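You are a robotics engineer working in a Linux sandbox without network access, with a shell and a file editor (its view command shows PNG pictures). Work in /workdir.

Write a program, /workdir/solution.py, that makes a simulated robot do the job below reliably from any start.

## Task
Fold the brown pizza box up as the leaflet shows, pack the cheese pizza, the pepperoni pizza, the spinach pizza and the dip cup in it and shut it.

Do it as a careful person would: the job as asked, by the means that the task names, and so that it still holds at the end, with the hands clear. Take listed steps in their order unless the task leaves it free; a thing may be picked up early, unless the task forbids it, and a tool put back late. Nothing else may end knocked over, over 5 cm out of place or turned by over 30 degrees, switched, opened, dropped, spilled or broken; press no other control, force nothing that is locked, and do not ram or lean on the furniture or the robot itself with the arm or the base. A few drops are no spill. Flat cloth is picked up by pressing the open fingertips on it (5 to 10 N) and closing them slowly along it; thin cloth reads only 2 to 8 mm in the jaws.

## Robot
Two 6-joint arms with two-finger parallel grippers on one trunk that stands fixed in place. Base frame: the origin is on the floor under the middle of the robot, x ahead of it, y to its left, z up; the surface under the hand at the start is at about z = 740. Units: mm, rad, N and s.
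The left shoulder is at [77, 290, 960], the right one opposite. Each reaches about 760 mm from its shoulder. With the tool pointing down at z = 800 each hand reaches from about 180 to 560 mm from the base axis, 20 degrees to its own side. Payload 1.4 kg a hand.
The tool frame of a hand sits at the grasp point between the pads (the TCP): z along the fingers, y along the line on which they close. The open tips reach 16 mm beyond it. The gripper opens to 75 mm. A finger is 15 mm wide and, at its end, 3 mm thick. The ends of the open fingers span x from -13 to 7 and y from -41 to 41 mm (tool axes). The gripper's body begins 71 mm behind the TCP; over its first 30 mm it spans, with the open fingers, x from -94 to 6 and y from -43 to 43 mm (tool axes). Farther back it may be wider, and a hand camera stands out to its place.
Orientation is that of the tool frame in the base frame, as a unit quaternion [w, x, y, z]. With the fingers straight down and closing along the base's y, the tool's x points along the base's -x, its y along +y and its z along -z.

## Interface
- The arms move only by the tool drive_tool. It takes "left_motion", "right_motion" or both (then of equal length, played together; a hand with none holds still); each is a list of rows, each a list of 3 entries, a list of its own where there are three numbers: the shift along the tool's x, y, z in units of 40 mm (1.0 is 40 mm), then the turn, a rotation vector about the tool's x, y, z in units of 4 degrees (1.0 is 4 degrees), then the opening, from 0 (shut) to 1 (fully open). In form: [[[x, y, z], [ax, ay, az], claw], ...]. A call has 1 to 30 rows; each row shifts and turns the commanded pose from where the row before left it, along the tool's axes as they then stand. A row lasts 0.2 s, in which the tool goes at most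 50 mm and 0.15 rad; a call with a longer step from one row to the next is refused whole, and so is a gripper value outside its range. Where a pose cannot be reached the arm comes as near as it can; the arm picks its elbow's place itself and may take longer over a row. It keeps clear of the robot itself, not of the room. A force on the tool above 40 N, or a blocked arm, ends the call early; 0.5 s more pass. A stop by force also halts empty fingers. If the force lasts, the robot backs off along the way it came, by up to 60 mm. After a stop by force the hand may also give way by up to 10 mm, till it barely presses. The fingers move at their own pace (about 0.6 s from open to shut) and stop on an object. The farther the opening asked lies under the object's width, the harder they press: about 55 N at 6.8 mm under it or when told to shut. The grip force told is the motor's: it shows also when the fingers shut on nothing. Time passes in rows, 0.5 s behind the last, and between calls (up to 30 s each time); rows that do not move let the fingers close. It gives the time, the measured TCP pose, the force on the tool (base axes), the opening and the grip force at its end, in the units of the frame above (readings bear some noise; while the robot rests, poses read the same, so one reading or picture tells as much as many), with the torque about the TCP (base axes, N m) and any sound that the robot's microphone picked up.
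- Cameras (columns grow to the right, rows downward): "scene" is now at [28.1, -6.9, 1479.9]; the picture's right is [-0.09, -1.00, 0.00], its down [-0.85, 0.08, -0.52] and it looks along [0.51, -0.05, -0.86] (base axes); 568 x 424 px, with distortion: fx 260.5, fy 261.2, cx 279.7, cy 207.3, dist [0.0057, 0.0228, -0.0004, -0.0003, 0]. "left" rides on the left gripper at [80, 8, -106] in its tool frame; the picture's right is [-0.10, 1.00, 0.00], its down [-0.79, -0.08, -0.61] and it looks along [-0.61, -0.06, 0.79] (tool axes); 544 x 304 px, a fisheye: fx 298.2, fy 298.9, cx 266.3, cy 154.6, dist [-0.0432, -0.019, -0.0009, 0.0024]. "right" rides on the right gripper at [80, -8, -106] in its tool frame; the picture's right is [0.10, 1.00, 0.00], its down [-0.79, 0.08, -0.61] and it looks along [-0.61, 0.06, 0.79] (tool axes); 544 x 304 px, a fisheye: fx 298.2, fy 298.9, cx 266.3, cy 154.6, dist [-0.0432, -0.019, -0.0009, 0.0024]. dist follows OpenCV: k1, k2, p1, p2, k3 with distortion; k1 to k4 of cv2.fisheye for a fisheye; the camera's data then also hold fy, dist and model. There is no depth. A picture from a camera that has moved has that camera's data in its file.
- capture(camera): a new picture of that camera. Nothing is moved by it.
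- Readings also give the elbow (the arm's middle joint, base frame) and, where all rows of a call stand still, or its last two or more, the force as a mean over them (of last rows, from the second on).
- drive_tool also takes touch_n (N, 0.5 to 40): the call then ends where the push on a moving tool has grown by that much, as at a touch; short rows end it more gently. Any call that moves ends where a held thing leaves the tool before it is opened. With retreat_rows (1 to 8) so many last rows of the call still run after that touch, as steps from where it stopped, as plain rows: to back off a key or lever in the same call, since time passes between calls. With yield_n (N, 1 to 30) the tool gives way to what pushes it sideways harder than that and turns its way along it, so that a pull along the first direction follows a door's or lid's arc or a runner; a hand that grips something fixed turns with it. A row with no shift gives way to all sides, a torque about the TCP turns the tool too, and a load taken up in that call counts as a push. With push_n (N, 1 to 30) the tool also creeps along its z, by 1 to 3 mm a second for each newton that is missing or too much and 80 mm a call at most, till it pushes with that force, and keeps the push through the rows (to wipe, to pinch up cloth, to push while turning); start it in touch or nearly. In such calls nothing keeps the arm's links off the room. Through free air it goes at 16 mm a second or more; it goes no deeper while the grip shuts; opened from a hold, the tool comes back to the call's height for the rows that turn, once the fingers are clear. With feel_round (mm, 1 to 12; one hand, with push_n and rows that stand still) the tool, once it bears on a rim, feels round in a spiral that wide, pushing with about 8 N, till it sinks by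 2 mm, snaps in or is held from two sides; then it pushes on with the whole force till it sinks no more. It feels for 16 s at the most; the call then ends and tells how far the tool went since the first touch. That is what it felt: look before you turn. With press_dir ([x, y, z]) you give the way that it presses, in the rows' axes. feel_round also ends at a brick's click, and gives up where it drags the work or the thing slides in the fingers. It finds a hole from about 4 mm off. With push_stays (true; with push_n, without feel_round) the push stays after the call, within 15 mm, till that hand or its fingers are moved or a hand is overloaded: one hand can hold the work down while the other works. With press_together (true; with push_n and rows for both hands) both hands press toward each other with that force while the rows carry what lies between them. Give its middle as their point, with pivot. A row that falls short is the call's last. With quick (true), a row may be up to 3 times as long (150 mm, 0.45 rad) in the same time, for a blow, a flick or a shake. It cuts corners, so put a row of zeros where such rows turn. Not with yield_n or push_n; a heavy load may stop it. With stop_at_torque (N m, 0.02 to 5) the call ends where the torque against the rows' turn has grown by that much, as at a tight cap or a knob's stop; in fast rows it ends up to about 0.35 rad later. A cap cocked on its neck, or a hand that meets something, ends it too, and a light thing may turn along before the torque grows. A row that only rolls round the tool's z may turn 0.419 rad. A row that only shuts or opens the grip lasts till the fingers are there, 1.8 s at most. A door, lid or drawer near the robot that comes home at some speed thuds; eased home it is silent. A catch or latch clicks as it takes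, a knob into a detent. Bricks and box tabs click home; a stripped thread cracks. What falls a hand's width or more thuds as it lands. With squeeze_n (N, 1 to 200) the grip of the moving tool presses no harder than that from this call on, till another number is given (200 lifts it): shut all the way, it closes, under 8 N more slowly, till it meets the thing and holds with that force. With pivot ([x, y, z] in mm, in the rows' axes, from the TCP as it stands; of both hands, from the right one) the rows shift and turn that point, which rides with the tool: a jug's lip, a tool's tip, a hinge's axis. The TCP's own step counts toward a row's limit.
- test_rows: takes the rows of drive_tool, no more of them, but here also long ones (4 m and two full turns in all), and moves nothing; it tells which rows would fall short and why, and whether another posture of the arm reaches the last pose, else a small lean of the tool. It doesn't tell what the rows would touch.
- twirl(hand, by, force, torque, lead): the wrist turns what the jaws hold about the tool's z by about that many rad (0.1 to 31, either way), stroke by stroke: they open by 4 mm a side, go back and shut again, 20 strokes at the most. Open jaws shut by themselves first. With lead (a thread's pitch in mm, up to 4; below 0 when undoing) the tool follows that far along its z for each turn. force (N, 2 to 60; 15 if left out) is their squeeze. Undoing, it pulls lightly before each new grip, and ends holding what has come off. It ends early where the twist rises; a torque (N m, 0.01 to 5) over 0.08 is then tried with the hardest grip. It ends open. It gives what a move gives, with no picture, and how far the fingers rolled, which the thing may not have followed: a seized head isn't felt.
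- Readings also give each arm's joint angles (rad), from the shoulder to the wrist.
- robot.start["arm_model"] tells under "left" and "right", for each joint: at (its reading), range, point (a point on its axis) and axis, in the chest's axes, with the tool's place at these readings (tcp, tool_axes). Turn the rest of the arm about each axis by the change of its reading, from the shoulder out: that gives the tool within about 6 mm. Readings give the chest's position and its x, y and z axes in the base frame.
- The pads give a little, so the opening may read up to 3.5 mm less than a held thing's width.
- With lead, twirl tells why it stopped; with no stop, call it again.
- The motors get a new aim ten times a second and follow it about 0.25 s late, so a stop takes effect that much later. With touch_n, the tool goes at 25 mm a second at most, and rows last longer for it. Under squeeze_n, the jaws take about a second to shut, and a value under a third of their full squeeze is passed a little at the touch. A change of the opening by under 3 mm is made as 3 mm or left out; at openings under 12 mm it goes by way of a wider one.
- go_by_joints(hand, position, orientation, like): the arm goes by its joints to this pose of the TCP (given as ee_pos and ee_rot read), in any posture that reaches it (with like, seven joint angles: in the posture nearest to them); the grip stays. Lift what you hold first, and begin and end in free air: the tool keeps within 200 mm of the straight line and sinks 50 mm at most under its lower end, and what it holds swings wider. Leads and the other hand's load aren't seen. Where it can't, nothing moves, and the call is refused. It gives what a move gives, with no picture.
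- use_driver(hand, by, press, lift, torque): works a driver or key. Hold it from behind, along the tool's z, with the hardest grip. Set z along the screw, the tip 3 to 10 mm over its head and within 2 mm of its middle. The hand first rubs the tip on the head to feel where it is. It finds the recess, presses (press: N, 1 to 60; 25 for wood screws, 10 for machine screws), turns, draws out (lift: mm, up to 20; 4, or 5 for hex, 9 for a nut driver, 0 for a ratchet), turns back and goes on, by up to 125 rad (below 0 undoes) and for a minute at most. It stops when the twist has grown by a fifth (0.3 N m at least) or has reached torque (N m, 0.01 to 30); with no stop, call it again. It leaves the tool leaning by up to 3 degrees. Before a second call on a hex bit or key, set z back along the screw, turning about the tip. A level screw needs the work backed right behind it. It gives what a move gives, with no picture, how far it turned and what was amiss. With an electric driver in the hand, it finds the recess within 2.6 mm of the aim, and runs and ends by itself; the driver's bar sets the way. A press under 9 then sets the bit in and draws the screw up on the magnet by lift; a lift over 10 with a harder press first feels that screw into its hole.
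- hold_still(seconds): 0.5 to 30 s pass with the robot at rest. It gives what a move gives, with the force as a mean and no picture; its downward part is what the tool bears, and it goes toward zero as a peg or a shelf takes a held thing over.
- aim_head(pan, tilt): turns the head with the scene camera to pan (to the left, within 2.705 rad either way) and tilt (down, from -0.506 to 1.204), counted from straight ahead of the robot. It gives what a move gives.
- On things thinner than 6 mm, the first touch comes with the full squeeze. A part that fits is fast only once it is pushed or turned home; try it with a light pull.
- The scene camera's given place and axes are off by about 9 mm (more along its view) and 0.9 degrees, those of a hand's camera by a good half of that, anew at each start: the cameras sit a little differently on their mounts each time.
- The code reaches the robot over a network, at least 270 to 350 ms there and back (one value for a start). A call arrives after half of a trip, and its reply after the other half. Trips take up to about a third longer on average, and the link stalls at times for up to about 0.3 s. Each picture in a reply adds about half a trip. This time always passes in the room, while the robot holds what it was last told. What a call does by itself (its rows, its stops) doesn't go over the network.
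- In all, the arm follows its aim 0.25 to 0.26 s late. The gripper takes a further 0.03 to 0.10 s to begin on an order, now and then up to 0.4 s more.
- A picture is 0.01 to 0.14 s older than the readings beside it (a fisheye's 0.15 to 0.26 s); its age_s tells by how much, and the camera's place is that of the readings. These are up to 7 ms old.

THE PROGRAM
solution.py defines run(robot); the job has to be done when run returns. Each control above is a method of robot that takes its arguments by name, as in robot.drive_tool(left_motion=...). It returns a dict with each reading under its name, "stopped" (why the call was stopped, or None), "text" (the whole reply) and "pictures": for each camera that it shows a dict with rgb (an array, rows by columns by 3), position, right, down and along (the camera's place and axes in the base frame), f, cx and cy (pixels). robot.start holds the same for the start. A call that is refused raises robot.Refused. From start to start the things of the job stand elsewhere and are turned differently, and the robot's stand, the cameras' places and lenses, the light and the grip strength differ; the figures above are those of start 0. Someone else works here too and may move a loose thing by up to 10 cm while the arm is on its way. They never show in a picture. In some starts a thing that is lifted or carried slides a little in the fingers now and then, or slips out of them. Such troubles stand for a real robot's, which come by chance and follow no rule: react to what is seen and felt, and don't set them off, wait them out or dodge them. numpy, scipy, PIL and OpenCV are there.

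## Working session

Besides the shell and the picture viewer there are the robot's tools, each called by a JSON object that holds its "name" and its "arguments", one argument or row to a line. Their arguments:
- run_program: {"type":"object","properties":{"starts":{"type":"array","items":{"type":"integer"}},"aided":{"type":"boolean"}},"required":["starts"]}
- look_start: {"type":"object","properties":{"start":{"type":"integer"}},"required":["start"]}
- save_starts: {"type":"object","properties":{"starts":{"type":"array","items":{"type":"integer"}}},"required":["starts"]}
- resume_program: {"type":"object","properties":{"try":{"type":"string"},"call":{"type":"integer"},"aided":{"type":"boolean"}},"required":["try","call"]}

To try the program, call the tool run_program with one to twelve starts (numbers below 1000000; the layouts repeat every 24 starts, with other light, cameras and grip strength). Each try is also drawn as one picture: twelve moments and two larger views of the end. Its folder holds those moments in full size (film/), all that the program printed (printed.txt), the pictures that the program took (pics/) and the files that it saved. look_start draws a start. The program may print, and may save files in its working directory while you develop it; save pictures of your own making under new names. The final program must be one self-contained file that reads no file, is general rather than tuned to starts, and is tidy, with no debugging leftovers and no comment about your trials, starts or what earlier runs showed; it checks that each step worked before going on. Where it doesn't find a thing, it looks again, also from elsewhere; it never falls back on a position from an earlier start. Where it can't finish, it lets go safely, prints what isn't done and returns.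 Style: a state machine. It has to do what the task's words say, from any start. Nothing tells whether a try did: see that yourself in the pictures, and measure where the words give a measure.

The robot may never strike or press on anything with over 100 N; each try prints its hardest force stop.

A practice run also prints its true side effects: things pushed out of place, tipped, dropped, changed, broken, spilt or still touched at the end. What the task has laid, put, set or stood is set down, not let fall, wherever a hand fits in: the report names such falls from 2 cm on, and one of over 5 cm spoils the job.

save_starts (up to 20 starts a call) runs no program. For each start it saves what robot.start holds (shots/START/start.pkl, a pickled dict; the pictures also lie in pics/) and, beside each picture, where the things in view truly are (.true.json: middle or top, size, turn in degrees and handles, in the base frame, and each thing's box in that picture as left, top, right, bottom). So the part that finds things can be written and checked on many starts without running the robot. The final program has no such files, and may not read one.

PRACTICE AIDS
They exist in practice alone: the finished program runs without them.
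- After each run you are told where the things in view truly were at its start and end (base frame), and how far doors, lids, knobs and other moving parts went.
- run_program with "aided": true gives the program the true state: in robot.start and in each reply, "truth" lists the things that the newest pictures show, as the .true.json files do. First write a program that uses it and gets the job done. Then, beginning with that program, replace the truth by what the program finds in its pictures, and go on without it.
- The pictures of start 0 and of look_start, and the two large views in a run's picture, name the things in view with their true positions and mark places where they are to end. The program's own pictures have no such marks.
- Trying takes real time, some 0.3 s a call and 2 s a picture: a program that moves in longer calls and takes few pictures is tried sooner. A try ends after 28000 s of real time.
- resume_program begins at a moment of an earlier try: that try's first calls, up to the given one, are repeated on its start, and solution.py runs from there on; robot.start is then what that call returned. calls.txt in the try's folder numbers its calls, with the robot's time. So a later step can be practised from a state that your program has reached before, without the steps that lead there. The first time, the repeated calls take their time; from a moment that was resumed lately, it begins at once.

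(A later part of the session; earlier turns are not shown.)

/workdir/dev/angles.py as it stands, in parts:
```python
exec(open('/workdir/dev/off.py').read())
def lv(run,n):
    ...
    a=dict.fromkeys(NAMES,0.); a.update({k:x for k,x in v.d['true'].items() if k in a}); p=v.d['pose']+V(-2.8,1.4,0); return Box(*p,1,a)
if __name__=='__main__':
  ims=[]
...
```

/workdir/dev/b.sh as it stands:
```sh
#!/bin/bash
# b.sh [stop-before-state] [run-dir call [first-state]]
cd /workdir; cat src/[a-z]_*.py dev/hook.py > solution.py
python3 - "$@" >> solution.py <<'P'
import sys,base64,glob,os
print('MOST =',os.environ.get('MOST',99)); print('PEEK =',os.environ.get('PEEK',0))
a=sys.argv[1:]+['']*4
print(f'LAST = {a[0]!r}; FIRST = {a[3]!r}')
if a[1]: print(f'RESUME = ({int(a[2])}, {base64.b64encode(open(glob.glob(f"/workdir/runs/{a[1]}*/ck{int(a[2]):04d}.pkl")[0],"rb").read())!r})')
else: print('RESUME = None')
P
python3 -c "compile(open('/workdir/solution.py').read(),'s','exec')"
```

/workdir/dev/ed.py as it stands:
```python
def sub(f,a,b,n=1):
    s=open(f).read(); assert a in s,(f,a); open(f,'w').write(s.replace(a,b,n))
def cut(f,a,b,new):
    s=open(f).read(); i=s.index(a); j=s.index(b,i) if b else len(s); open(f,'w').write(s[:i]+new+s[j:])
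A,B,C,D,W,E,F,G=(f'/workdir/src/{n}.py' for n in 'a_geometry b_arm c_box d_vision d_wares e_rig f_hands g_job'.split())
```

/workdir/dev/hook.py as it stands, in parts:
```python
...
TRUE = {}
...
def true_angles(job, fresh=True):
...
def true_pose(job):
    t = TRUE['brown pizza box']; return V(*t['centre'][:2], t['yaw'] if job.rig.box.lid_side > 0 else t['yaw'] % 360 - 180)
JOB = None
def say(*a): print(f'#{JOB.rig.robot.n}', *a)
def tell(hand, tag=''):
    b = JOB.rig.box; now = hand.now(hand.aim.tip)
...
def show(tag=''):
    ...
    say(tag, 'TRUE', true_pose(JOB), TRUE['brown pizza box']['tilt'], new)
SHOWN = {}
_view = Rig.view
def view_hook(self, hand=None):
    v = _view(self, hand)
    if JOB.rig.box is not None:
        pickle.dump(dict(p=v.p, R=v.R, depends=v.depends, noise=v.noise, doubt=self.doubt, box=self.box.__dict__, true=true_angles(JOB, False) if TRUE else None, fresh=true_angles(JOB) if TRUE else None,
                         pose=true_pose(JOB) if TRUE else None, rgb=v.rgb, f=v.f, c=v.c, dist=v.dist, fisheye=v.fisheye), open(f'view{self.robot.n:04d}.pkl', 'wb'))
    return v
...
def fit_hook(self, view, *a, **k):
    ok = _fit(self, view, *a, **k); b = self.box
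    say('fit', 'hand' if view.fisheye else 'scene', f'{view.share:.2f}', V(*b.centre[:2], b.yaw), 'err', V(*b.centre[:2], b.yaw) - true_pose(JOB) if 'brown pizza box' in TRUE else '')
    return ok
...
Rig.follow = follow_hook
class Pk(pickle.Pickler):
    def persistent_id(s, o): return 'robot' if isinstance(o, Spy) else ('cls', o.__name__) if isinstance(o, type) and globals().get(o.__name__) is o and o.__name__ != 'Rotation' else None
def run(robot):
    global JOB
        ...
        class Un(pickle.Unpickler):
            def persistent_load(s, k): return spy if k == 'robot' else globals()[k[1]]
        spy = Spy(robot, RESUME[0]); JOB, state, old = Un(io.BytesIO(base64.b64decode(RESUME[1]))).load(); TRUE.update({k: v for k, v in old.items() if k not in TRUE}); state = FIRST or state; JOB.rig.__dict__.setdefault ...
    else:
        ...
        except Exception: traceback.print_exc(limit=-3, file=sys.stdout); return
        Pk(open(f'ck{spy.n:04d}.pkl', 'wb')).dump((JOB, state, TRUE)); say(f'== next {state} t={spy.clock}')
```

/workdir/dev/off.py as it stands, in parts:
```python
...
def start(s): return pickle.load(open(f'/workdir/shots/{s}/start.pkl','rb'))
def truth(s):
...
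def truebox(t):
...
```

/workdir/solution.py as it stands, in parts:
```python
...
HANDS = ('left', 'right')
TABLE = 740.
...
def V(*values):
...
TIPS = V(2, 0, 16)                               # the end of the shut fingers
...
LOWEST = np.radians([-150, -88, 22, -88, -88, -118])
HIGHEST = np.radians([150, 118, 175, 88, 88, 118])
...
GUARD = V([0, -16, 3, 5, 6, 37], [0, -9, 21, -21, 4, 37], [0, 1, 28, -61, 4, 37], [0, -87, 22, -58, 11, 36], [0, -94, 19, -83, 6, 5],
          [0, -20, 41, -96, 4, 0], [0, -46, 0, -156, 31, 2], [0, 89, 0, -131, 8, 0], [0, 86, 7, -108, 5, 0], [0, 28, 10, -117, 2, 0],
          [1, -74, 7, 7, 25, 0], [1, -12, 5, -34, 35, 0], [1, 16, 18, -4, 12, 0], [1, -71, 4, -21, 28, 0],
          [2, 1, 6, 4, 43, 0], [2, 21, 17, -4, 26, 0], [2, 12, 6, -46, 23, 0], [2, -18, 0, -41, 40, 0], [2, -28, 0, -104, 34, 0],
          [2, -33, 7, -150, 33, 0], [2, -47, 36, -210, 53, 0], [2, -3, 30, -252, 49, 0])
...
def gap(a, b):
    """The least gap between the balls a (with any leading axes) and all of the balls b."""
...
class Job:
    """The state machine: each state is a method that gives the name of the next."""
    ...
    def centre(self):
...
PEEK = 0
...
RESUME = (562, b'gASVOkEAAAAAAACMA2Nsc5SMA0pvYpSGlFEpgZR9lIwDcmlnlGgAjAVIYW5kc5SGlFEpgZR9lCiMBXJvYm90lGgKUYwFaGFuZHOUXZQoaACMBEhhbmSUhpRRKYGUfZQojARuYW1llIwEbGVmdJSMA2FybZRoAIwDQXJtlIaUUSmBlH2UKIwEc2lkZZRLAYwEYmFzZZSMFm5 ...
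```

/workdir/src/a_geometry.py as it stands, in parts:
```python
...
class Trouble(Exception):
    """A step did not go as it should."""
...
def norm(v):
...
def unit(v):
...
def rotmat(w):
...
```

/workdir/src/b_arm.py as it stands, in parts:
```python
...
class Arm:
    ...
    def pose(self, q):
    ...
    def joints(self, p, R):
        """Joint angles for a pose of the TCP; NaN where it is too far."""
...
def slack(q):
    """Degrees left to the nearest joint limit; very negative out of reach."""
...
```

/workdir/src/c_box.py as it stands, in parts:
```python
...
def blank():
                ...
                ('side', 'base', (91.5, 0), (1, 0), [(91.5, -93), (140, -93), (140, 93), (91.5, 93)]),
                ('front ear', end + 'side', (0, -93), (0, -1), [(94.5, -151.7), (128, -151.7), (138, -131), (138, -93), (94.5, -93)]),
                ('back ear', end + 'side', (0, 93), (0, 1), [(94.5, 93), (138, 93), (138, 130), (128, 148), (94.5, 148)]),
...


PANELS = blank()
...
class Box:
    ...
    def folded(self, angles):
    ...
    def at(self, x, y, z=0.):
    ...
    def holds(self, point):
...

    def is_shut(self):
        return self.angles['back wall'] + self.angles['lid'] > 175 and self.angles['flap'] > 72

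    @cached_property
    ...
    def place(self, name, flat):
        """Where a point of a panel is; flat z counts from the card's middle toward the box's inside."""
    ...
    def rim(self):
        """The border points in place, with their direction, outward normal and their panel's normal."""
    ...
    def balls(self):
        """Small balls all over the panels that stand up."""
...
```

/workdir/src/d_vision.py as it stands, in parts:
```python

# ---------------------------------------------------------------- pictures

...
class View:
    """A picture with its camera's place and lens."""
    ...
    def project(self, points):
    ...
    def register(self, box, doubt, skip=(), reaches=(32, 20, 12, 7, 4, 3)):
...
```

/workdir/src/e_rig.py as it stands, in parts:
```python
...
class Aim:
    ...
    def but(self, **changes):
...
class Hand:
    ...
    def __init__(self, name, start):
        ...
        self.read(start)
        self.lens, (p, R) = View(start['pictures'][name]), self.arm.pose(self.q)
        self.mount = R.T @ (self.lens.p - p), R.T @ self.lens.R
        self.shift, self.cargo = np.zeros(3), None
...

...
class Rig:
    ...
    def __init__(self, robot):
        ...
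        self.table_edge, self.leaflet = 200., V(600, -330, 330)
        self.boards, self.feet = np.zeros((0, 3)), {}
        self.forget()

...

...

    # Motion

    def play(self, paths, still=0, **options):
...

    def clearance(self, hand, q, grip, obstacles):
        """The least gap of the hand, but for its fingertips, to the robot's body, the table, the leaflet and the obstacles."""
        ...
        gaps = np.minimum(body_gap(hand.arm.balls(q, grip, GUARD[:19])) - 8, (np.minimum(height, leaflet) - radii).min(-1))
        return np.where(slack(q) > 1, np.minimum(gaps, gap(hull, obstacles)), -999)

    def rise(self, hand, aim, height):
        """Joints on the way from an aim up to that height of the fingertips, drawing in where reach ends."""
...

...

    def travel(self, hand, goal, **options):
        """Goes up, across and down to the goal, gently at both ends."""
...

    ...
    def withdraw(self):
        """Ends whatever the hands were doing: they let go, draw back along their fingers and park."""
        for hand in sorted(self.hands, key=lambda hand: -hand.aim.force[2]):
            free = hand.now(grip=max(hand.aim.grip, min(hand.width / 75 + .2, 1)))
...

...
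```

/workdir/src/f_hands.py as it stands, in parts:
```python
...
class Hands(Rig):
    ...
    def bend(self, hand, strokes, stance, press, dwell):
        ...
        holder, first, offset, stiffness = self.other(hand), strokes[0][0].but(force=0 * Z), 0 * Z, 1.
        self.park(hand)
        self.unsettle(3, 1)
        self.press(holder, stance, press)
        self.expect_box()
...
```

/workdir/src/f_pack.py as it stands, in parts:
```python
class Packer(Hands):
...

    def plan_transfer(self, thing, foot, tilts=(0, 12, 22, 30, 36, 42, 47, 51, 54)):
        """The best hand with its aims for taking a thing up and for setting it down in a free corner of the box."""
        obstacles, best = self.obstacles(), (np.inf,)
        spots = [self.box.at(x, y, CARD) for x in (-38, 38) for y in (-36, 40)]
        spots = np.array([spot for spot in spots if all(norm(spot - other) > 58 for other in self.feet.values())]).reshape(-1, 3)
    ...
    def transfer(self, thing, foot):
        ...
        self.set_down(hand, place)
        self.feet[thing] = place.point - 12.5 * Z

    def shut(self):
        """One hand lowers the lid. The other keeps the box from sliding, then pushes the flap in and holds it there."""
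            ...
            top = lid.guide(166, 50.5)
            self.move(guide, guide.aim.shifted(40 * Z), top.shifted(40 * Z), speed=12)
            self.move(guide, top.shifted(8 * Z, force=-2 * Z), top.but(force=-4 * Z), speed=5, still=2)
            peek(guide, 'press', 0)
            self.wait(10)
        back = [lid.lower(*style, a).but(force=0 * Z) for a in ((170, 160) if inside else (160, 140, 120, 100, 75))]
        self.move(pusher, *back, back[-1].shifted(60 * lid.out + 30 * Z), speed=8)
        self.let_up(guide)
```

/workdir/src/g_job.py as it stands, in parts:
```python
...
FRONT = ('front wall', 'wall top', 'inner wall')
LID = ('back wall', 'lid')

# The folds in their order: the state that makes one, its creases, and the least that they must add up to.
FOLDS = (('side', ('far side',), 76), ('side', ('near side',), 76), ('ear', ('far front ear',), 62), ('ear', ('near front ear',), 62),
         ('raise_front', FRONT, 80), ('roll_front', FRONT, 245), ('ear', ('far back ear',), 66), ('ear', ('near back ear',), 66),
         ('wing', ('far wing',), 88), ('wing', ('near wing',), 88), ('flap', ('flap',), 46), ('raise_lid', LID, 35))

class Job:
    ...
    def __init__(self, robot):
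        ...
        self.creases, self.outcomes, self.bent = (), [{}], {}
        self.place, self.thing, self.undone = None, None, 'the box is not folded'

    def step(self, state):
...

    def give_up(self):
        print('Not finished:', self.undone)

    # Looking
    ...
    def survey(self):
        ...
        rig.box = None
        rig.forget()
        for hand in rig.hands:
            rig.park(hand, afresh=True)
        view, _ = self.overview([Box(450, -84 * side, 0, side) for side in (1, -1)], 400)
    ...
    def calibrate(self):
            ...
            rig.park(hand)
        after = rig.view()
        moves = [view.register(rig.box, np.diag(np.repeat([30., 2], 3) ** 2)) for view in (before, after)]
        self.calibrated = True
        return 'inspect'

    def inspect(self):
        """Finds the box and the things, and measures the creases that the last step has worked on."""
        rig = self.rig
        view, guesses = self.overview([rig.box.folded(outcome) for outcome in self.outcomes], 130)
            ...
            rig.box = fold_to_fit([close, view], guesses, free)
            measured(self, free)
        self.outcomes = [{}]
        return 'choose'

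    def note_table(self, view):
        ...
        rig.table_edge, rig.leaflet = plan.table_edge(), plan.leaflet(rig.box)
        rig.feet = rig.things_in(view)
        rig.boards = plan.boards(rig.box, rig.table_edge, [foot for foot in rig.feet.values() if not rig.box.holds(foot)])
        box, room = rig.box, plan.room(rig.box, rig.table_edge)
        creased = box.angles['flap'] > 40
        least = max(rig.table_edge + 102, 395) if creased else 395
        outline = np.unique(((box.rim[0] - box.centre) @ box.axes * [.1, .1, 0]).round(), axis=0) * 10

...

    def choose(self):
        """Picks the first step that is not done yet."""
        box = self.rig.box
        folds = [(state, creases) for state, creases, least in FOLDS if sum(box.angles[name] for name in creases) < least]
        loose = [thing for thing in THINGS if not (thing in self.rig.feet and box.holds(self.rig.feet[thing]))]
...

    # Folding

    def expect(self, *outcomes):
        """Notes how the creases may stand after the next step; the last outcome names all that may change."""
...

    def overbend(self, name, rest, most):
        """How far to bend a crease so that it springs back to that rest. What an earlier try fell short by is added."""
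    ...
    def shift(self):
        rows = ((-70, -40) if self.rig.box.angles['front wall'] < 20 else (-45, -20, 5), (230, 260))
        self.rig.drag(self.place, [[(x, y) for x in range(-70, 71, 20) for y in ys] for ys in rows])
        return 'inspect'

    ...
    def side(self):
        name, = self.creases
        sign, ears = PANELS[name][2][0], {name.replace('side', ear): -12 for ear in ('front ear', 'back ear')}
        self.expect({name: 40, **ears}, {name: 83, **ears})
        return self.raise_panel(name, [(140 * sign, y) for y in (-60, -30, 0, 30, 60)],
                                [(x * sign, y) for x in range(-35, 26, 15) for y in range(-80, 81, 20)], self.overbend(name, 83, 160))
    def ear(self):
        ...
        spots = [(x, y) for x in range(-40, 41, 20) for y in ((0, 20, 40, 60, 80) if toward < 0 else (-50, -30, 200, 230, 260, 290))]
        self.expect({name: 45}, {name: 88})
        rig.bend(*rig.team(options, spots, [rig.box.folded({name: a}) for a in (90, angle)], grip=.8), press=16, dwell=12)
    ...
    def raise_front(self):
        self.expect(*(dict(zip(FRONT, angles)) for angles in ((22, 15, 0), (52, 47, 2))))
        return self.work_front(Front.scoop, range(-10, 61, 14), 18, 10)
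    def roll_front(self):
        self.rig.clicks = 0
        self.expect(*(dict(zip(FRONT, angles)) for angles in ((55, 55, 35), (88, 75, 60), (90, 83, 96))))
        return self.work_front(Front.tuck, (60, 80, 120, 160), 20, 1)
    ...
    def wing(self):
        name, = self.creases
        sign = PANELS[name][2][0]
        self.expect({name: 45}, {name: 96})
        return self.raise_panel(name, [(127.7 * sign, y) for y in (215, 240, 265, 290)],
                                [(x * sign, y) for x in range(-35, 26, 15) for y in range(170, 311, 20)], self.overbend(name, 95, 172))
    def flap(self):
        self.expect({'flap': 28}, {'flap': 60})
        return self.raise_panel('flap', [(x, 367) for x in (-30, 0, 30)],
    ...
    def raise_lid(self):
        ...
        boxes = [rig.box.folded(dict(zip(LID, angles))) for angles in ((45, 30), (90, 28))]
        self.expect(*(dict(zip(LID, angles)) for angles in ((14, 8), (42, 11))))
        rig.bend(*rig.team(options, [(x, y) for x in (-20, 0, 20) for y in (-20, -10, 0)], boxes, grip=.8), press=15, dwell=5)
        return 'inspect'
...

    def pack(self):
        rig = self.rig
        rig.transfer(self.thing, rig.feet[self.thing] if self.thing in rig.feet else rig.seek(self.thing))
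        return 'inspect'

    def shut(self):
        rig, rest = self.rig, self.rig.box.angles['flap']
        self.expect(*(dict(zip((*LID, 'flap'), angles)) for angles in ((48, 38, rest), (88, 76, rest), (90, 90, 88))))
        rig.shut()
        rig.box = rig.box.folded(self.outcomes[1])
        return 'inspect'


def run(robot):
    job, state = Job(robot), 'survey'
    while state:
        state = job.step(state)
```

```bash
cd /workdir; python3 - <<'E'
exec(open('/workdir/dev/ed.py').read())
P='/workdir/src/f_pack.py'
sub(C,'''    def is_shut(self):
        return self.angles['back wall'] + self.angles['lid'] > 175 and self.angles['flap'] > 72
''','''    def folds(self, names):
        return sum(self.angles[name] for name in names)
''')
cut(G,"        after = rig.view()\n","        self.calibrated = True",'''        after = rig.view()
        before.p, before.R = after.p, after.R
        for view in (before, after):
            view.register(rig.box, np.diag(np.repeat([20., 1], 3) ** 2))
        say('moved px', norm(before.project(rig.box.rim[0]) - after.project(rig.box.rim[0])).max())
        if norm(before.project(rig.box.rim[0]) - after.project(rig.box.rim[0])).max() > 1.5:
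            raise Trouble('the blank has been moved')
''')
sub(G,"        rig.forget()\n","        rig.forget()\n        rig.note(rig.robot.aim_head(pan=0., tilt=1.))\n")
cut(G,"        box = self.rig.box\n        folds =","    # Folding",'''        rig, box = self.rig, self.rig.box
        folds = [(state, creases) for state, creases, least in FOLDS if box.folds(creases) < least]
        loose = [thing for thing in THINGS if thing not in self.packed]
        if folds:
            state, self.creases = folds[0]
            what, self.undone = self.creases[0], f'the {self.creases[0]} is not folded, nothing is packed and the box is not shut'
            if self.place and self.tries['shift', what] < 3:
                state = 'shift'
            elif state == 'ear' and 'back' in what and rig.clicks < 2 and self.tries['seat', what] < 1:
                state = 'seat'
        elif loose:
            state, self.thing, what = 'pack', loose[0], loose[0].name
            self.undone = f'not packed: {", ".join(thing.name for thing in loose)}; the box is not shut'
        elif box.folds(LID) < 176.5:
            state, what, self.creases, self.undone = 'shut' if box.folds(LID) < 168 else 'press_lid', 'lid', LID, 'the box is not shut'
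        else:
            return 'finish'
        self.tries[state, what] += 1
        return state if self.tries[state, what] <= self.MOST_TRIES else 'give_up'

    def finish(self):
        for hand in self.rig.hands:
            self.rig.park(hand)
        print('The box is folded, packed and shut.')

''')
sub(G,'''    def give_up(self):
''','''    def give_up(self):
        self.rig.withdraw()
''')
sub(G,"        self.place, self.thing, self.undone = None, None, 'the box is not folded'\n","        self.place, self.thing, self.packed, self.undone = None, None, {}, 'the box is not folded'\n")
sub(G,'''        rig.feet = rig.things_in(view)
''','''        rig.feet = rig.things_in(view)
        if self.thing in rig.feet:
            self.note_packed(rig.feet[self.thing])
        rig.feet = {**{thing: foot for thing, foot in rig.feet.items() if not rig.box.holds(foot)},
                    **{thing: rig.box.at(*spot) for thing, spot in self.packed.items()}}
''')
sub(G,'''    def choose(self):''','''    def note_packed(self, foot):
        """Counts the thing in hand as packed if that place, where it has been seen, is in the box."""
        if self.rig.box.holds(foot):
            self.packed[self.thing] = (foot - self.rig.box.centre) @ self.rig.box.axes
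            self.thing = None

    def choose(self):''')
cut(G,"    def pack(self):","def run(",'''    def pack(self):
        rig = self.rig
        in_sight = self.thing in rig.feet and self.tries['pack', self.thing.name] % 3
        foot = rig.feet[self.thing] if in_sight else rig.seek(self.thing)
        self.note_packed(foot)
        if self.thing:
            rig.transfer(self.thing, foot)
        return 'inspect'

    def expect_lid(self):
        rest = min(self.rig.box.angles['flap'], 70)
        self.expect(*(dict(zip((*LID, 'flap'), angles)) for angles in ((48, 38, rest), (88, 76, rest), (90, 90, 88))))

    def shut(self):
        self.expect_lid()
        try:
            self.rig.shut()
        finally:
            self.rig.box = self.rig.box.folded(self.outcomes[1])
        return 'inspect'

    def press_lid(self):
        """Pushes a lid that stands a little ajar right down."""
        rig = self.rig
        self.expect_lid()
        hand, top = rig.hands[::rig.box.lid_side][1], Lid(rig.box).guide(166, 50.5)
        rig.travel(hand, top.shifted(60 * Z))
        rig.press_down(hand, top)
        rig.let_up(hand)
        return 'inspect'


''')
sub(P,'''            self.move(guide, guide.aim.shifted(40 * Z), top.shifted(40 * Z), speed=12)
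            self.move(guide, top.shifted(8 * Z, force=-2 * Z), top.but(force=-4 * Z), speed=5, still=2)
            peek(guide, 'press', 0)
            self.wait(10)
''','''            self.move(guide, guide.aim.shifted(40 * Z), top.shifted(40 * Z), speed=12)
            self.press_down(guide, top)
''')
sub(P,'''    def shut(self):''','''    def press_down(self, hand, top):
        """Presses the lid flush and holds it till its creases have settled."""
        self.move(hand, top.shifted(8 * Z, force=-2 * Z), top.but(force=-4 * Z), speed=5, still=2)
        peek(hand, 'press', 0)
        self.wait(10)

    def shut(self):''')
sub(P,"        self.feet[thing] = place.point - 12.5 * Z\n","        self.feet[thing] = place.point - 12.5 * Z\n")
sub(G,'''            measured(self, free)
''','''            measured(self, free)
            if rig.box.folds(FRONT) > LOCKED:
                rig.box = rig.box.folded({end + name: 90 for end in ('near ', 'far ') for name in ('side', 'front ear')})
''')
sub(G,"('roll_front', FRONT, 245)","('roll_front', FRONT, LOCKED)")
sub(G,"LID = ('back wall', 'lid')\n","LID = ('back wall', 'lid')\nLOCKED = 245\n")
H='/workdir/dev/hook.py'
sub(H,"SHOWN = {}\n",'''SHOWN = {}
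def peek(hand, tag, level=1):
    if TRUE and PEEK > level: JOB.rig.view(hand); show(tag)
def truly(thing): return V(*TRUE[thing.name]['centre']) - Z * thing.height / 2 if thing.name in TRUE else ''
def measured(job, free):
    T = true_angles(job, False); say('measured', {n: (round(job.rig.box.angles[n]), round(T.get(n, -99))) for n in free}); show('')
''')
sub(H,"    say('fit', 'hand' if view.fisheye else 'scene', f'{view.share:.2f}', V(*b.centre[:2], b.yaw), 'err', V(*b.centre[:2], b.yaw) - true_pose(JOB) if 'brown pizza box' in TRUE else '')","    (say if view.share < .7 else log)('fit', 'hand' if view.fisheye else 'scene', f'{view.share:.2f}', V(*b.centre[:2], b.yaw), 'err', V(*b.centre[:2], b.yaw) - true_pose(JOB) if 'brown pizza box' in TRUE else '')")
sub(H,"def say(*a): print(f'#{JOB.rig.robot.n}', *a)\n","def log(*a): print(f'#{JOB.rig.robot.n}', *a, file=JOB.rig.robot.log, flush=True)\ndef say(*a):\n    log(*a)\n    if a[0] not in QUIET: print(f'#{JOB.rig.robot.n}', *a)\nQUIET = ('whereabouts', 'place', 'team', 'disc', 'slope', 'width', 'transfer', 'moved px', '')\n")
sub(H,"box=self.box.__dict__,","box=dict(centre=self.box.centre, yaw=self.box.yaw, lid_side=self.box.lid_side, angles=self.box.angles),")
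sub(H,"        Pk(open(f'ck{spy.n:04d}.pkl', 'wb')).dump((JOB, state, TRUE)); say(f'== next {state} t={spy.clock}')","        if state not in ('inspect', 'choose'): Pk(open(f'ck{spy.n:04d}.pkl', 'wb')).dump((JOB, state, TRUE)); say(f'== {state} t={spy.clock:.0f}')")
sub(H,"    def persistent_id(s, o): return","    def reducer_override(s, o): return (thing_named, (o.name,)) if isinstance(o, Thing) else NotImplemented\n    def persistent_id(s, o): return ('cls', 'thing_named') if o is thing_named else")
sub(H,"class Pk(","def thing_named(n): return next(t for t in THINGS if t.name == n)\nclass Pk(")
sub(E,"        self.lens, (p, R) = View(start['pictures'][name]), self.arm.pose(self.q)\n","        self.lens, (p, R) = View(start['pictures'][name]), self.arm.pose(self.q)\n")
sub(H,"    def reducer_override(s, o): return ","    def reducer_override(s, o):\n        if isinstance(o, View): return object.__new__, (View,), dict(f=o.f, c=o.c, dist=o.dist, fisheye=o.fisheye, rgb=o.rgb[..., :0].copy(), hidden=o.hidden.astype(np.uint8))\n        return ")
sub(H,"Un(io.BytesIO(base64.b64decode(RESUME[1])))","Un(io.BytesIO(__import__('zlib').decompress(base64.b64decode(RESUME[1]))))")
sub('/workdir/dev/b.sh','base64.b64encode(open(glob.glob(f"/workdir/runs/{a[1]}*/ck{int(a[2]):04d}.pkl")[0],"rb").read())','base64.b64encode(__import__("zlib").compress(open(glob.glob(f"/workdir/runs/{a[1]}*/ck{int(a[2]):04d}.pkl")[0],"rb").read()))')
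sub('/workdir/dev/b.sh',"'MOST',99","'MOST',999")
E
cat > dev/dry.py <<'E'
# kinematic dry run of the whole job on a layout: dry.py start...
exec(open('/workdir/dev/off.py').read())
import sys, traceback
class Fake:
    Refused=KeyError
    def __init__(s,n): s.n=0; s.t=0; s.start=start(n); s.guard=99
    def bind(s,job): s.job=job; s.pose={h.name:h.arm.pose(h.sent) for h in job.rig.hands}; s.grip={h.name:h.aim.grip for h in job.rig.hands}
    def reply(s):
        r={'stopped':None,'text':'','clock':s.t}
        for h in s.job.rig.hands:
            p,R=s.pose[h.name]; r[h.name+'_ee_pos']=p; r[h.name+'_ee_rot']=np.roll(Rotation.from_matrix(R).as_quat(),1); r[h.name+'_width']=max(75*s.grip[h.name],s.job.thing.width-1 if s.job.thing else 2.5)
            low=min((p+R@V(2,y*s.grip[h.name],16))[2] for y in (-37.5,37.5)); r[h.name+'_force']=[0,0,8 if low<742 else 0]
        return r
    def drive_tool(s,**k):
        s.n+=1; n=max(len(v) for a,v in k.items() if a.endswith('_motion')); s.t+=.2*n+.85
        for i in range(n):
            for h in HANDS:
                if h+'_motion' in k:
                    d,w,g=k[h+'_motion'][i]; p,R=s.pose[h]; assert norm(V(*d))*40<=50 and norm(np.radians(V(*w)*4))<=.15,(d,w)
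                    s.pose[h]=(p+R@V(*d)*40,R@rotmat(np.radians(V(*w)*4))); s.grip[h]=g
            s.guard=min(s.guard,gap(*[h.balls(h.arm.joints(*s.pose[h.name]),s.grip[h.name],GUARD) for h in s.job.rig.hands]))
        return s.reply()
    def hold_still(s,seconds): s.n+=1; s.t+=seconds; return s.reply()
    def go_by_joints(s,**k): s.n+=1; return s.reply()
LOUD=os.environ.get('LOUD')
def say(*a):
    global COST
    if a[0] in('team','transfer'): COST=a[1] if a[0]=='team' else (a[2],a[4])
    if LOUD: print('    ',*a)
def peek(*a): pass
truly=measured=peek
Rig.view=lambda s,h=None: None
Hand.now=(lambda old: lambda s,tip=TIPS,grip=None: s.aim.by_tip(tip).but(force=0*Z) if hasattr(s,'aim') else old(s,tip,grip))(Hand.now)
Rig.felt=Hands.expect_box=lambda *a: None
Hand.load=lambda s: s.aim.force
Lid.slope_at=lambda s,p: 176
def dry(n,first=None):
    global sightings,locate,Plan,COST
    T=truth(n); fake=Fake(n); job=Job(fake); fake.bind(job); rig=job.rig; job.calibrated=True
    v=View(fake.start['pictures']['scene']); rig.box=truebox(T['brown pizza box'])
    feet={t:V(*T[t.name]['centre'][:2],752) for t in THINGS if t.name in T}
    class P(Plan0):
        def __init__(s,view):
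            s.view=v; s.green=np.ones(s.GRID.shape[:2],bool)
            for a,b in ((0,2),(1,3)):
                p,q=(V(*T[THINGS[k].name]['centre'][:2]) for k in (a,b)); u=unit(q-p); d=s.GRID[...,:2]-(p+q)/2
                s.green&=(abs(d@u)>100)|(abs(d@u[::-1].__mul__([1,-1]))>42)
        table_edge=lambda s: edge
        leaflet=lambda s,b: leaf
    edge=Plan0(v).table_edge(); leaf=V(max(Plan0(v).leaflet(rig.box)[0],600),-260,220); Plan=P
    Packer.things_in=lambda s,view: dict(feet)
    sightings=lambda view,level: {t:[f] for t,f in feet.items()}
    locate=lambda view,thing,top: top
    def inspect(self):
        for h in rig.hands: rig.park(h)
        rig.box=rig.box.folded(self.outcomes[-1]); feet.update({t:f for t,f in rig.feet.items() if rig.box.holds(f)}); self.note_table(v)
        if self.outcomes[-1]: rig.look_from(*rig.vantage(self.creases))
        if rig.box.folds(FRONT)>LOCKED: rig.clicks=2; rig.box=rig.box.folded({e+m:90 for e in('near ','far ') for m in('side','front ear')})
        self.outcomes=[{}]; return 'choose'
    Job.inspect=inspect
    for h in rig.hands: rig.park(h)
    state='inspect'; out=[]; t0=time.time()
    while state:
        COST=''; fake.guard=99
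        if first and state not in ('inspect','choose','shift'):
            if state==first: first=None
            else:
                keep=Hands.team,Hands.bend,Hands.vantage,Hands.look_from,Packer.transfer; Hands.team=lambda *a,**k:(); Hands.bend=Hands.look_from=lambda *a,**k:None; Hands.vantage=lambda *a:()
                Packer.transfer=lambda s,t,f: s.feet.update({t:s.box.at(0,0,3)})
                getattr(job,state)(); state=job.inspect(); Hands.team,Hands.bend,Hands.vantage,Hands.look_from,Packer.transfer=keep; continue
        try: new=getattr(job,state)()
        except Trouble as e:
            out.append(f'!!{state}: {e}'); 
            if LOUD: traceback.print_exc(limit=-3)
            if state in('inspect','shift'): break
            for h in rig.hands: h.cargo=None
            rig.withdraw(); new='inspect'
            if state=='pack': job.note_packed(rig.box.at(0,0)); job.packed={t:(s if norm(s[:2])>1 else V(0,500,0)) for t,s in job.packed.items()}
        if state not in('inspect','choose','finish'): out.append(f'{state}{COST}'+(str(rig.box.centre[:2]) if state=='shift' else ''))
        if fake.guard<9: out.append(f'GUARD{fake.guard:.0f}')
        state=new
    print(n,edge,' '.join(out),f't={fake.t:.0f} cpu={time.time()-t0:.0f}',flush=True)
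Plan0=Plan
if __name__=='__main__':
    for n in sys.argv[1:]: dry(int(n),os.environ.get('FIRST'))
E
LOUD=1 timeout 550 python3 dev/dry.py 4 2>&1 | grep -v place | cut -c1-400
```

```text
Traceback (most recent call last):
  File "<string>", line 193, in raise_panel
  File "<string>", line 397, in bend
  File "<string>", line 246, in travel
Trouble: no free way for the right hand
Traceback (most recent call last):
  File "<string>", line 268, in pack
  File "<string>", line 108, in transfer
  File "<string>", line 246, in travel
Trouble: no free way for the left hand
     team 4.6 right [148. -60.   0.] [-0.19, 0.26, -0.95] holder [-35. -60.   3.] [0.48, -0.25, -0.84]
     team 2.7 left [-148.     0.    -6.5] [0.19, -0.26, -0.95] holder [ 20. -20.   3.] [-0.17, 0.52, -0.84]
     team 2.2 right [ 102.7 -130.2   27.8] [-0.12, 0.0, -0.99] holder [ 0. 80.  3.] [-0.0, -0.49, -0.87]
     team 4.3 right [-102.7 -130.2   27.8] [0.12, 0.0, -0.99] holder [20. 80.  3.] [-0.01, 0.0, -1.0]
     team 2.7 right [   0.  -203.7    0. ] [0.26, 0.19, -0.95] holder [-40.  60.   3.] [-0.19, -0.19, -0.96]
     team 1.8 right [   0.  -133.4   81.3] [0.25, 0.0, -0.97] holder [ 40. 120.   3.] [-0.0, -0.49, -0.87]
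     team 5.1 left [ 99.4 130.2  29. ] [-0.0, 0.0, -1.0] holder [  0. -30.   3.] [-0.01, 0.01, -1.0]
     team 1.7 right [-99.4 130.2  29. ] [0.0, 0.0, -1.0] holder [ 40. 290.   3.] [-0.01, 0.0, -1.0]
     team 3.0 left [135.7 290.    0. ] [-0.19, 0.26, -0.95] holder [-35. 270.   3.] [0.48, 0.25, -0.84]
     team 3.0 right [-135.7  240.    -6.5] [0.19, 0.48, -0.86] holder [ 35. 250.   3.] [-0.25, -0.25, -0.94]
     team 1.4 left [  0. 375.   0.] [0.26, -0.19, -0.95] holder [  0. 195.   3.] [0.25, 0.25, -0.94]
     team 5.1 left [  0.  353.9  46.8] [0.24, -0.49, -0.84] holder [  0. -10.   3.] [-0.0, 0.7, -0.72]
     transfer cheese pizza 0.0 left 0 [-38.   40.   15.5] [-1.  -0.2  0. ] [-0.8  0.6  0. ]
     seen cheese pizza [469. 381. 752.] moved 0.0 None
     width 54
     transfer pepperoni pizza 3.0 right 30 [ 38.  -36.   15.5] [-0.8  0.3 -0.5] [-0.6  0.7 -0.5]
     seen pepperoni pizza [ 594. -483.  752.] moved 0.0 None
     width 54
     transfer spinach pizza 0.3 left 12 [-38.   40.   15.5] [-0.9 -0.3 -0.2] [-0.8  0.6 -0.2]
     seen spinach pizza [548. 441. 752.] moved 0.0 None
     width 54
     transfer dip cup 0.0 right 0 [-38.  -36.   15.5] [-0.9  0.3  0. ] [-0.8 -0.5  0. ]
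     seen dip cup [ 498. -454.  752.] moved 0.0 None
     width 45
     slope 176
     slope 176
     slope 176
     slope 176
     slope 176
     slope 176
     slope 176 True
The box is folded, packed and shut.
4 282.0 shift[390. -86.] side4.6 side2.7 ear2.2 ear4.3 raise_front2.7 roll_front1.8 ear5.1 ear1.7 wing3.0 !!wing: no free way for the right hand wing3.0 flap1.4 raise_lid5.1 !!pack: no free way for the left hand pack(np.float64(0.0), 0) pack(np.float64(3.0), 30) pack(np.float64(0.3), 12) pack(np.float64(0.0), 0) shut t=1127 cpu=56
```

```bash
cd /workdir; cat > /tmp/t.py <<'E'
__name__='x'
exec(open('/workdir/dev/dry.py').read())
old=Rig.route
def route(self,hand,goal):
    r=old(self,hand,goal)
    if r[2]<3:
        print('route',hand.name,round(r[2],1),'from',hand.aim.point,'to',goal.point,np.degrees(hand.command(goal)))
        other, side = self.other(hand), hand.arm.side
        beside, obstacles = other.balls(other.sent, other.aim.grip, GUARD), self.obstacles()
        for height,swing in itertools.product((80,160,220,290),(0,.5)):
            up, down = self.rise(hand, hand.aim, TABLE + height), self.rise(hand, goal, TABLE + height)
            ends = [q + np.eye(6)[0] * side * np.clip(.8 - side * q[0], 0, swing) for q in (up[-1], down[-1])]
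            across = np.r_[np.linspace(up[-1], ends[0], 5), np.linspace(*ends, 24)[1:-1], np.linspace(ends[1], down[-1], 5)]
            if not np.isfinite(across).all(): print(height,'nan'); continue
            tips = hand.ends(across, goal.grip)
            print(height,swing,V(self.clearance(hand, across, goal.grip, obstacles).min(), gap(tips, obstacles).min() - 4,gap(hand.balls(across, goal.grip, GUARD), beside).min() - 14,gap(hand.balls(np.array(down), goal.grip, GUARD), beside).min() - 14,
                        gap(hand.balls(np.array(up[1:]), hand.aim.grip, GUARD), beside).min() - 10, slack(across).min()))
    return r
Rig.route=route
dry(4,'wing')
E
python3 /tmp/t.py 2>&1 | cut -c1-300
```

```text
route right -3.4 from [ 300. -550.  940.] to [254.3 154.  755.5] [ 64.5  44.7  93.5  11.   -2.  -25. ]
80 0 [ 37.   51.2 -12.9 -12.9 449.3  12.9]
80 0.5 [ 37.   17.9 -12.9 -12.9 449.3  12.9]
160 0 [ 73.3 109.1 -60.1 -60.1 449.3  12.9]
160 0.5 [ 73.3  97.7 -60.1 -60.1 449.3  12.9]
220 0 [104.2 150.4 -46.2 -60.9 449.4   8.3]
220 0.5 [ 84.1 150.9 -41.2 -60.9 449.4   8.3]
290 0 [-999.   229.7  -52.9  -61.1  421.7   -2.8]
290 0.5 [-999.   227.2  -52.9  -61.1  421.7   -2.8]
route left -4.5 from [469.  381.  782.5] to [352.  -46.  780.5] [-48.5  61.   56.   63.    0.  -13.7]
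80 0 [-14.3  -6.8 269.9 269.9 577.5  16.8]
80 0.5 [-12.1 -14.6 269.9 269.9 577.5  16.8]
160 0 [ -4.  -12.2 253.1 253.1 574.3   1.6]
160 0.5 [ -2.3 -11.6 253.1 253.1 574.3   1.6]
220 0 [ 24.3  -4.5 268.5 253.  563.4   1.1]
220 0.5 [ 24.5  -4.9 268.5 253.  563.4   1.1]
290 0 [-999.    65.2  280.7  253.   542.2   -9.5]
290 0.5 [-999.    64.5  280.7  253.   542.2   -9.5]
route left 0.6 from [548.  441.  782.5] to [352.  -46.  780.5] [-49.6  47.6  80.4  40.4  -3.  -14.5]
80 0 [-20.4 -11.  274.5 274.5 614.1  24.9]
80 0.5 [-20.3 -14.5 274.5 274.5 614.1  24.9]
160 0 [  7.4 -12.5 255.6 255.6 613.9   1.2]
160 0.5 [ -0.8 -12.9 255.6 255.6 613.9   1.2]
220 0 [ 32.2   0.6 249.1 249.1 595.2   2.6]
220 0.5 [ 33.1  -2.3 249.1 249.1 595.2   2.6]
290 0 [-999.    64.6  266.4  248.1  565.7    0.6]
290 0.5 [-999.    64.6  266.4  248.1  565.7    0.6]
route left -2.2 from [390.   19.6 840. ] to [300. 550. 940.] [41.2 24.1 80.8 75.1  0.  41.2]
80 0 [ -5.9  -5.   85.3 460.9  93.5  12.9]
80 0.5 [ -1.9   9.   85.3 460.9  93.5  12.9]
160 0 [ -4.5  -2.9  63.5 460.9  71.4  12.9]
160 0.5 [ -1.6   3.2  63.5 460.9  71.4  12.9]
220 0 [ 15.8  -7.2  70.2 460.9  71.7   8.3]
220 0.5 [ 15.8  -7.2  70.2 460.9  71.7   8.3]
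290 0 [-999.    50.7  108.1  415.    71.8   -2.8]
290 0.5 [-999.    50.7  108.1  415.    71.8   -2.8]
The box is folded, packed and shut.
4 282.0 shift[390. -86.] wing3.0 !!wing: no free way for the right hand wing3.0 flap1.4 raise_lid5.1 !!pack: no free way for the left hand pack(np.float64(0.0), 0) pack(np.float64(3.0), 30) pack(np.float64(0.3), 12) pack(np.float64(0.0), 0) shut t=545 cpu=35
```

```bash
cd /workdir; python3 - <<'E'
exec(open('/workdir/dev/ed.py').read())
P='/workdir/src/f_pack.py'
cut(E,"    def rise(self","    def travel(self",'''    def rise(self, hand, aim, height, drift):
        """Joints on the way from an aim up to that height of the fingertips, and at last aside by the drift.
        The hand draws in where reach ends, and leans where the wrist's range does."""
        climb = max(height - aim.by_tip(TIPS).point[2], 0)
        inward, way, drawn = unit((hand.arm.base - aim.point) * [1, 1, 0]), [], 0
        for share in np.linspace(0, 1, int((climb + norm(drift)) / 20) + 2):
            point = aim.point + share * climb * Z + share ** 2 * drift
            while not (q := hand.joints(point + drawn * inward, aim.R, aim.tip))[2] > LOWEST[2] and drawn < 120:
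                drawn += 2
            way.append(np.clip(q, LOWEST + .05 * share, HIGHEST - .05 * share))
        return np.array(way)

    def route(self, hand, goal):
        """The joints of a way through free air to the goal, the index at which the opening changes, and its least gap.
        It tries plain ways first, the lowest first, and then any."""
        other, side, best = self.other(hand), hand.arm.side, (None, 0, -np.inf)
        beside, obstacles, chance = other.balls(other.sent, other.aim.grip, GUARD), self.obstacles(), np.random.default_rng(0)

        def room(way, grip):
            return np.min([self.clearance(hand, way, grip, obstacles, -3), gap(hand.ends(way, grip), obstacles) - 2,
                           gap(hand.balls(way, grip, GUARD), beside) - 14], 0)

        def room_from_end(way, grip):
            gaps = room(way, grip)
            return (gaps + 5 + max(3 - gaps[0], 0) * np.maximum(1 - np.arange(len(way)) / 4, 0)).min()

        plain = sorted(itertools.product((50, 70, 90, 115, 160, 220, 270), (0, .15, .3, .5)), key=lambda way: way[0] + 400 * way[1])
        for k in range(len(plain) + 250):
            if k < len(plain):
                heights, swing, drifts = plain[k][:1] * 2, plain[k][1], np.zeros((2, 3))
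            else:
                heights, swing, drifts = 40 + 240 * chance.random(2) ** 2, chance.random() / 2, chance.normal(0, 60, (2, 3)) * [1, 1, 0]
            up, down = (self.rise(hand, aim, TABLE + height, drift) for aim, height, drift in zip((hand.aim, goal), heights, drifts))
            ends = [q + np.eye(6)[0] * side * np.clip(.8 - side * q[0], 0, swing) for q in (up[-1], down[-1])]
            across = np.r_[np.linspace(up[-1], ends[0], 5), np.linspace(*ends, 24)[1:-1], np.linspace(ends[1], down[-1], 5)]
            if not np.isfinite(across).all():
                continue
            least = min(room(across, goal.grip).min(), hand.ends(across, goal.grip)[0][..., 2].min() - TABLE - 30)
            if least > best[2] + 1:
                least = min(least, room_from_end(up, hand.aim.grip), room_from_end(down, goal.grip))
            if least > best[2] + 1:
                best = np.r_[up, across[1:-1], down[::-1]], len(up), least
            if best[2] > (7 if k < len(plain) else 3):
                break
        return best

''')
sub(E,"def clearance(self, hand, q, grip, obstacles):","def clearance(self, hand, q, grip, obstacles, least_slack=1):")
sub(E,"np.where(slack(q) > 1, np.minimum","np.where(slack(q) > least_slack, np.minimum")
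sub(E,"        self.boards, self.feet = np.zeros((0, 3)), {}\n","        self.boards, self.feet, self.outcomes = np.zeros((0, 3)), {}, [{}]\n")
sub(E,'''    # Motion
''','''    def expect(self, names, *outcomes):
        """Notes how these creases may stand after the next step, if not as now. The last outcome is the most in the way."""
        self.outcomes = [dict(zip(names, angles)) for angles in ([self.box.angles[name] for name in names], *outcomes)]

    def assume(self):
        self.box = self.box and self.box.folded(self.outcomes[-1])

    # Motion
''')
sub(E,'''        for hand in sorted(self.hands, key=lambda hand: -hand.aim.force[2]):''','''        self.assume()
        for hand in sorted(self.hands, key=lambda hand: -hand.aim.force[2]):''')
sub(F,"        self.park(hand)\n        self.let_up(holder)\n","        self.assume()\n        self.park(hand)\n        self.let_up(holder)\n")
sub(P,"        self.let_up(guide)\n","        self.let_up(guide)\n        self.assume()\n")
sub(P,"for x in (-38, 38) for y in (-36, 40)]","for x in (-41, 41) for y in (-37, 41)]")
s=open(G).read().replace('self.outcomes','rig.outcomes'); open(G,'w').write(s)
sub(G,"self.creases, rig.outcomes, self.bent = (), [{}], {}","self.creases, self.bent = (), {}")
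cut(G,"    def expect(self","    def overbend","")
sub(G,'''        sign, ears = PANELS[name][2][0], {name.replace('side', ear): -12 for ear in ('front ear', 'back ear')}
        self.expect({name: 40, **ears}, {name: 83, **ears})
''','''        sign = PANELS[name][2][0]
        self.rig.expect([name.replace('side', part) for part in ('side', 'front ear', 'back ear')], (40, -12, -12), (83, -12, -12))
''')
sub(G,"self.expect({name: 45}, {name: 88})","rig.expect([name], [45], [88])")
sub(G,"self.expect(*(dict(zip(FRONT, angles)) for angles in ((22, 15, 0), (52, 47, 2))))","self.rig.expect(FRONT, (22, 15, 0), (52, 47, 2))")
sub(G,"self.expect(*(dict(zip(FRONT, angles)) for angles in ((55, 55, 35), (88, 75, 60), (90, 83, 96))))","self.rig.expect(FRONT, (55, 55, 35), (88, 75, 60), (90, 83, 96))")
sub(G,"self.expect({name: 45}, {name: 96})","self.rig.expect([name], [45], [96])")
sub(G,"self.expect({'flap': 28}, {'flap': 60})","self.rig.expect(['flap'], [28], [60])")
sub(G,"self.expect(*(dict(zip(LID, angles)) for angles in ((14, 8), (42, 11))))","rig.expect(LID, (14, 8), (42, 11))")
sub(G,"[(x, y) for x in (-20, 0, 20) for y in (-20, -10, 0)], boxes, grip=.8)","[(x, y) for x in (-8, 0, 8) for y in (-12, -4, 4)], boxes)")
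sub(G,"        self.expect(*(dict(zip((*LID, 'flap'), angles)) for angles in ((48, 38, rest), (88, 76, rest), (90, 90, 88))))","        self.rig.expect((*LID, 'flap'), (90, 90, 88), (88, 76, rest), (48, 38, rest))")
cut(G,"        try:\n            self.rig.shut()","        return 'inspect'","        self.rig.shut()\n")
sub(G,", ('raise_lid', LID, 35))",")")
sub(G,'''        if folds:
            state, self.creases = folds[0]
            what, self.undone = self.creases[0], f'the {self.creases[0]} is not folded, nothing is packed and the box is not shut'
            if self.place and self.tries['shift', what] < 3:
                state = 'shift'
            elif state == 'ear' and 'back' in what and rig.clicks < 2 and self.tries['seat', what] < 1:
''','''        if folds:
            state, self.creases = folds[0]
            what, self.undone = self.creases[0], f'the {self.creases[0]} is not folded, nothing is packed and the box is not shut'
            if state == 'ear' and 'back' in what and rig.clicks < 2 and self.tries['seat', what] < 1:
''')
sub(G,'''            state, what, self.creases, self.undone = 'shut' if box.folds(LID) < 168 else 'press_lid', 'lid', LID, 'the box is not shut'
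        else:
            return 'finish'
''','''            state = 'raise_lid' if box.folds(LID) < 35 else 'shut' if box.folds(LID) < 168 else 'press_lid'
            what, self.creases, self.undone = 'lid', LID, 'the box is not shut'
        else:
            return 'finish'
        if self.place and box.folds(LID) < 10 and self.tries['shift', what] < 3:
            state = 'shift'
''')
sub(G,'''        rows = ((-70, -40) if self.rig.box.angles['front wall'] < 20 else (-45, -20, 5), (230, 260))
        self.rig.drag(self.place, [[(x, y) for x in range(-70, 71, 20) for y in ys] for ys in rows])
''','''        floor = [(0, 2)] if self.packed else [(x, y) for x in range(-70, 71, 20) for y in (-70, -40, -10)]
        self.rig.drag(self.place, [floor, [(x, y) for x in range(-70, 71, 20) for y in (230, 260)]])
''')
sub('/workdir/dev/dry.py',"self.outcomes","rig.outcomes",9)
sub('/workdir/dev/dry.py',"rig.box=rig.box.folded(rig.outcomes[-1]);","rig.box=rig.box.folded(rig.outcomes[1 if len(rig.outcomes[0])==3 and 'lid' in rig.outcomes[0] else -1]);")
sub('/workdir/dev/dry.py',"else (a[2],a[4])","else f'({a[2]},{a[4]})'")
sub('/workdir/dev/dry.py',"            rig.withdraw(); new='inspect'","            rig.withdraw(); new='inspect'; out.append('')")
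E
(timeout 570 python3 dev/dry.py 4 17 20 15 18 2>&1 | grep -v "^The box" > /tmp/a.txt &
timeout 570 python3 dev/dry.py 21 0 16 5 14 2>&1 | grep -v "^The box" > /tmp/b.txt; wait); cat /tmp/a.txt /tmp/b.txt | cut -c1-600
```

```text
4 282.0 shift[390. -86.] side4.6 side2.7 ear2.2 ear4.3 raise_front2.7 roll_front1.8 ear5.1 ear1.7 wing3.0 wing3.0 flap1.4 pack(0.0,0) pack(3.9,22) pack(2.7,12) pack(2.2,0) raise_lid5.5 shut t=1161 cpu=59
17 346.0 shift[395. -86.] side4.1 side2.8 ear2.2 ear4.2 raise_front3.1 roll_front1.7 ear6.0 ear1.7 wing3.4 wing3.1 flap1.4 shift[448. -86.] pack(5.5,36) pack(7.3,42) !!pack: the spinach pizza cannot be taken into the box  pack pack(2.7,22) !!raise_lid: the two hands find no room  raise_lid shut t=1098 cpu=56
20 218.0 shift[395.  58.] !!side: the two hands find no room  side side3.3 ear2.2 ear6.0 raise_front2.7 roll_front1.7 ear4.0 ear1.8 wing2.8 wing3.7 flap1.4 pack(2.8,12) pack(2.9,22) pack(5.5,36) pack(0.3,12) raise_lid5.0 shut t=1113 cpu=58
15 242.0 shift[ 400. -146.] side3.7 side3.3 ear2.1 ear3.1 raise_front2.7 roll_front1.7 !!ear: the two hands find no room  ear ear1.6 wing3.5 wing3.5 GUARD3 flap1.4 pack(1.4,12) pack(0.7,0) pack(3.1,22) pack(2.2,30) !!raise_lid: the two hands find no room  raise_lid shut t=1039 cpu=69
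18 219.59999999999997 shift[ 395. -134.] side3.2 side3.3 ear2.0 ear3.4 raise_front2.7 roll_front1.7 !!ear: the two hands find no room  ear ear1.7 wing3.4 wing3.3 GUARD5 flap1.4 pack(1.5,12) pack(0.4,0) pack(3.2,22) pack(2.4,12) !!raise_lid: the two hands find no room  raise_lid shut t=1044 cpu=67
21 267.59999999999997 shift[375.  82.] side2.5 side2.9 ear1.8 ear4.5 raise_front2.7 roll_front1.8 ear3.8 ear1.7 wing2.9 wing3.0 flap1.4 pack(0.5,0) pack(0.0,0) pack(2.7,0) pack(1.4,22) raise_lid5.3 shut t=1162 cpu=55
0 278.0 shift[385. -86.] side2.6 side2.7 ear2.0 ear4.3 raise_front2.7 roll_front1.8 ear4.7 ear1.7 wing3.1 wing3.0 flap1.4 pack(0.0,0) pack(0.3,0) pack(1.8,0) pack(2.2,0) raise_lid5.5 shut t=1164 cpu=57
16 334.0 shift[395. -86.] side3.6 side2.8 ear2.2 ear4.2 raise_front3.1 roll_front1.7 ear6.0 ear1.7 wing3.0 wing3.1 flap1.4 shift[436. -86.] pack(0.4,12) pack(6.0,36) pack(2.8,22) pack(2.7,22) raise_lid6.1 shut t=1210 cpu=57
5 330.0 shift[395. -86.] !!side: the two hands find no room  side side2.8 ear2.2 ear4.2 raise_front3.1 roll_front1.7 ear6.0 ear1.7 wing3.0 wing3.1 flap1.4 shift[432. -86.] pack(4.2,30) pack(0.0,0) pack(5.6,36) pack(2.4,12) raise_lid6.0 shut t=1128 cpu=54
14 278.0 shift[385. -86.] side2.6 side2.7 ear2.0 ear4.3 raise_front2.7 roll_front1.8 ear4.7 ear1.7 wing3.1 wing3.0 flap1.4 pack(2.8,22) pack(3.9,22) pack(4.8,30) pack(2.2,0) raise_lid5.5 shut t=1168 cpu=58
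```

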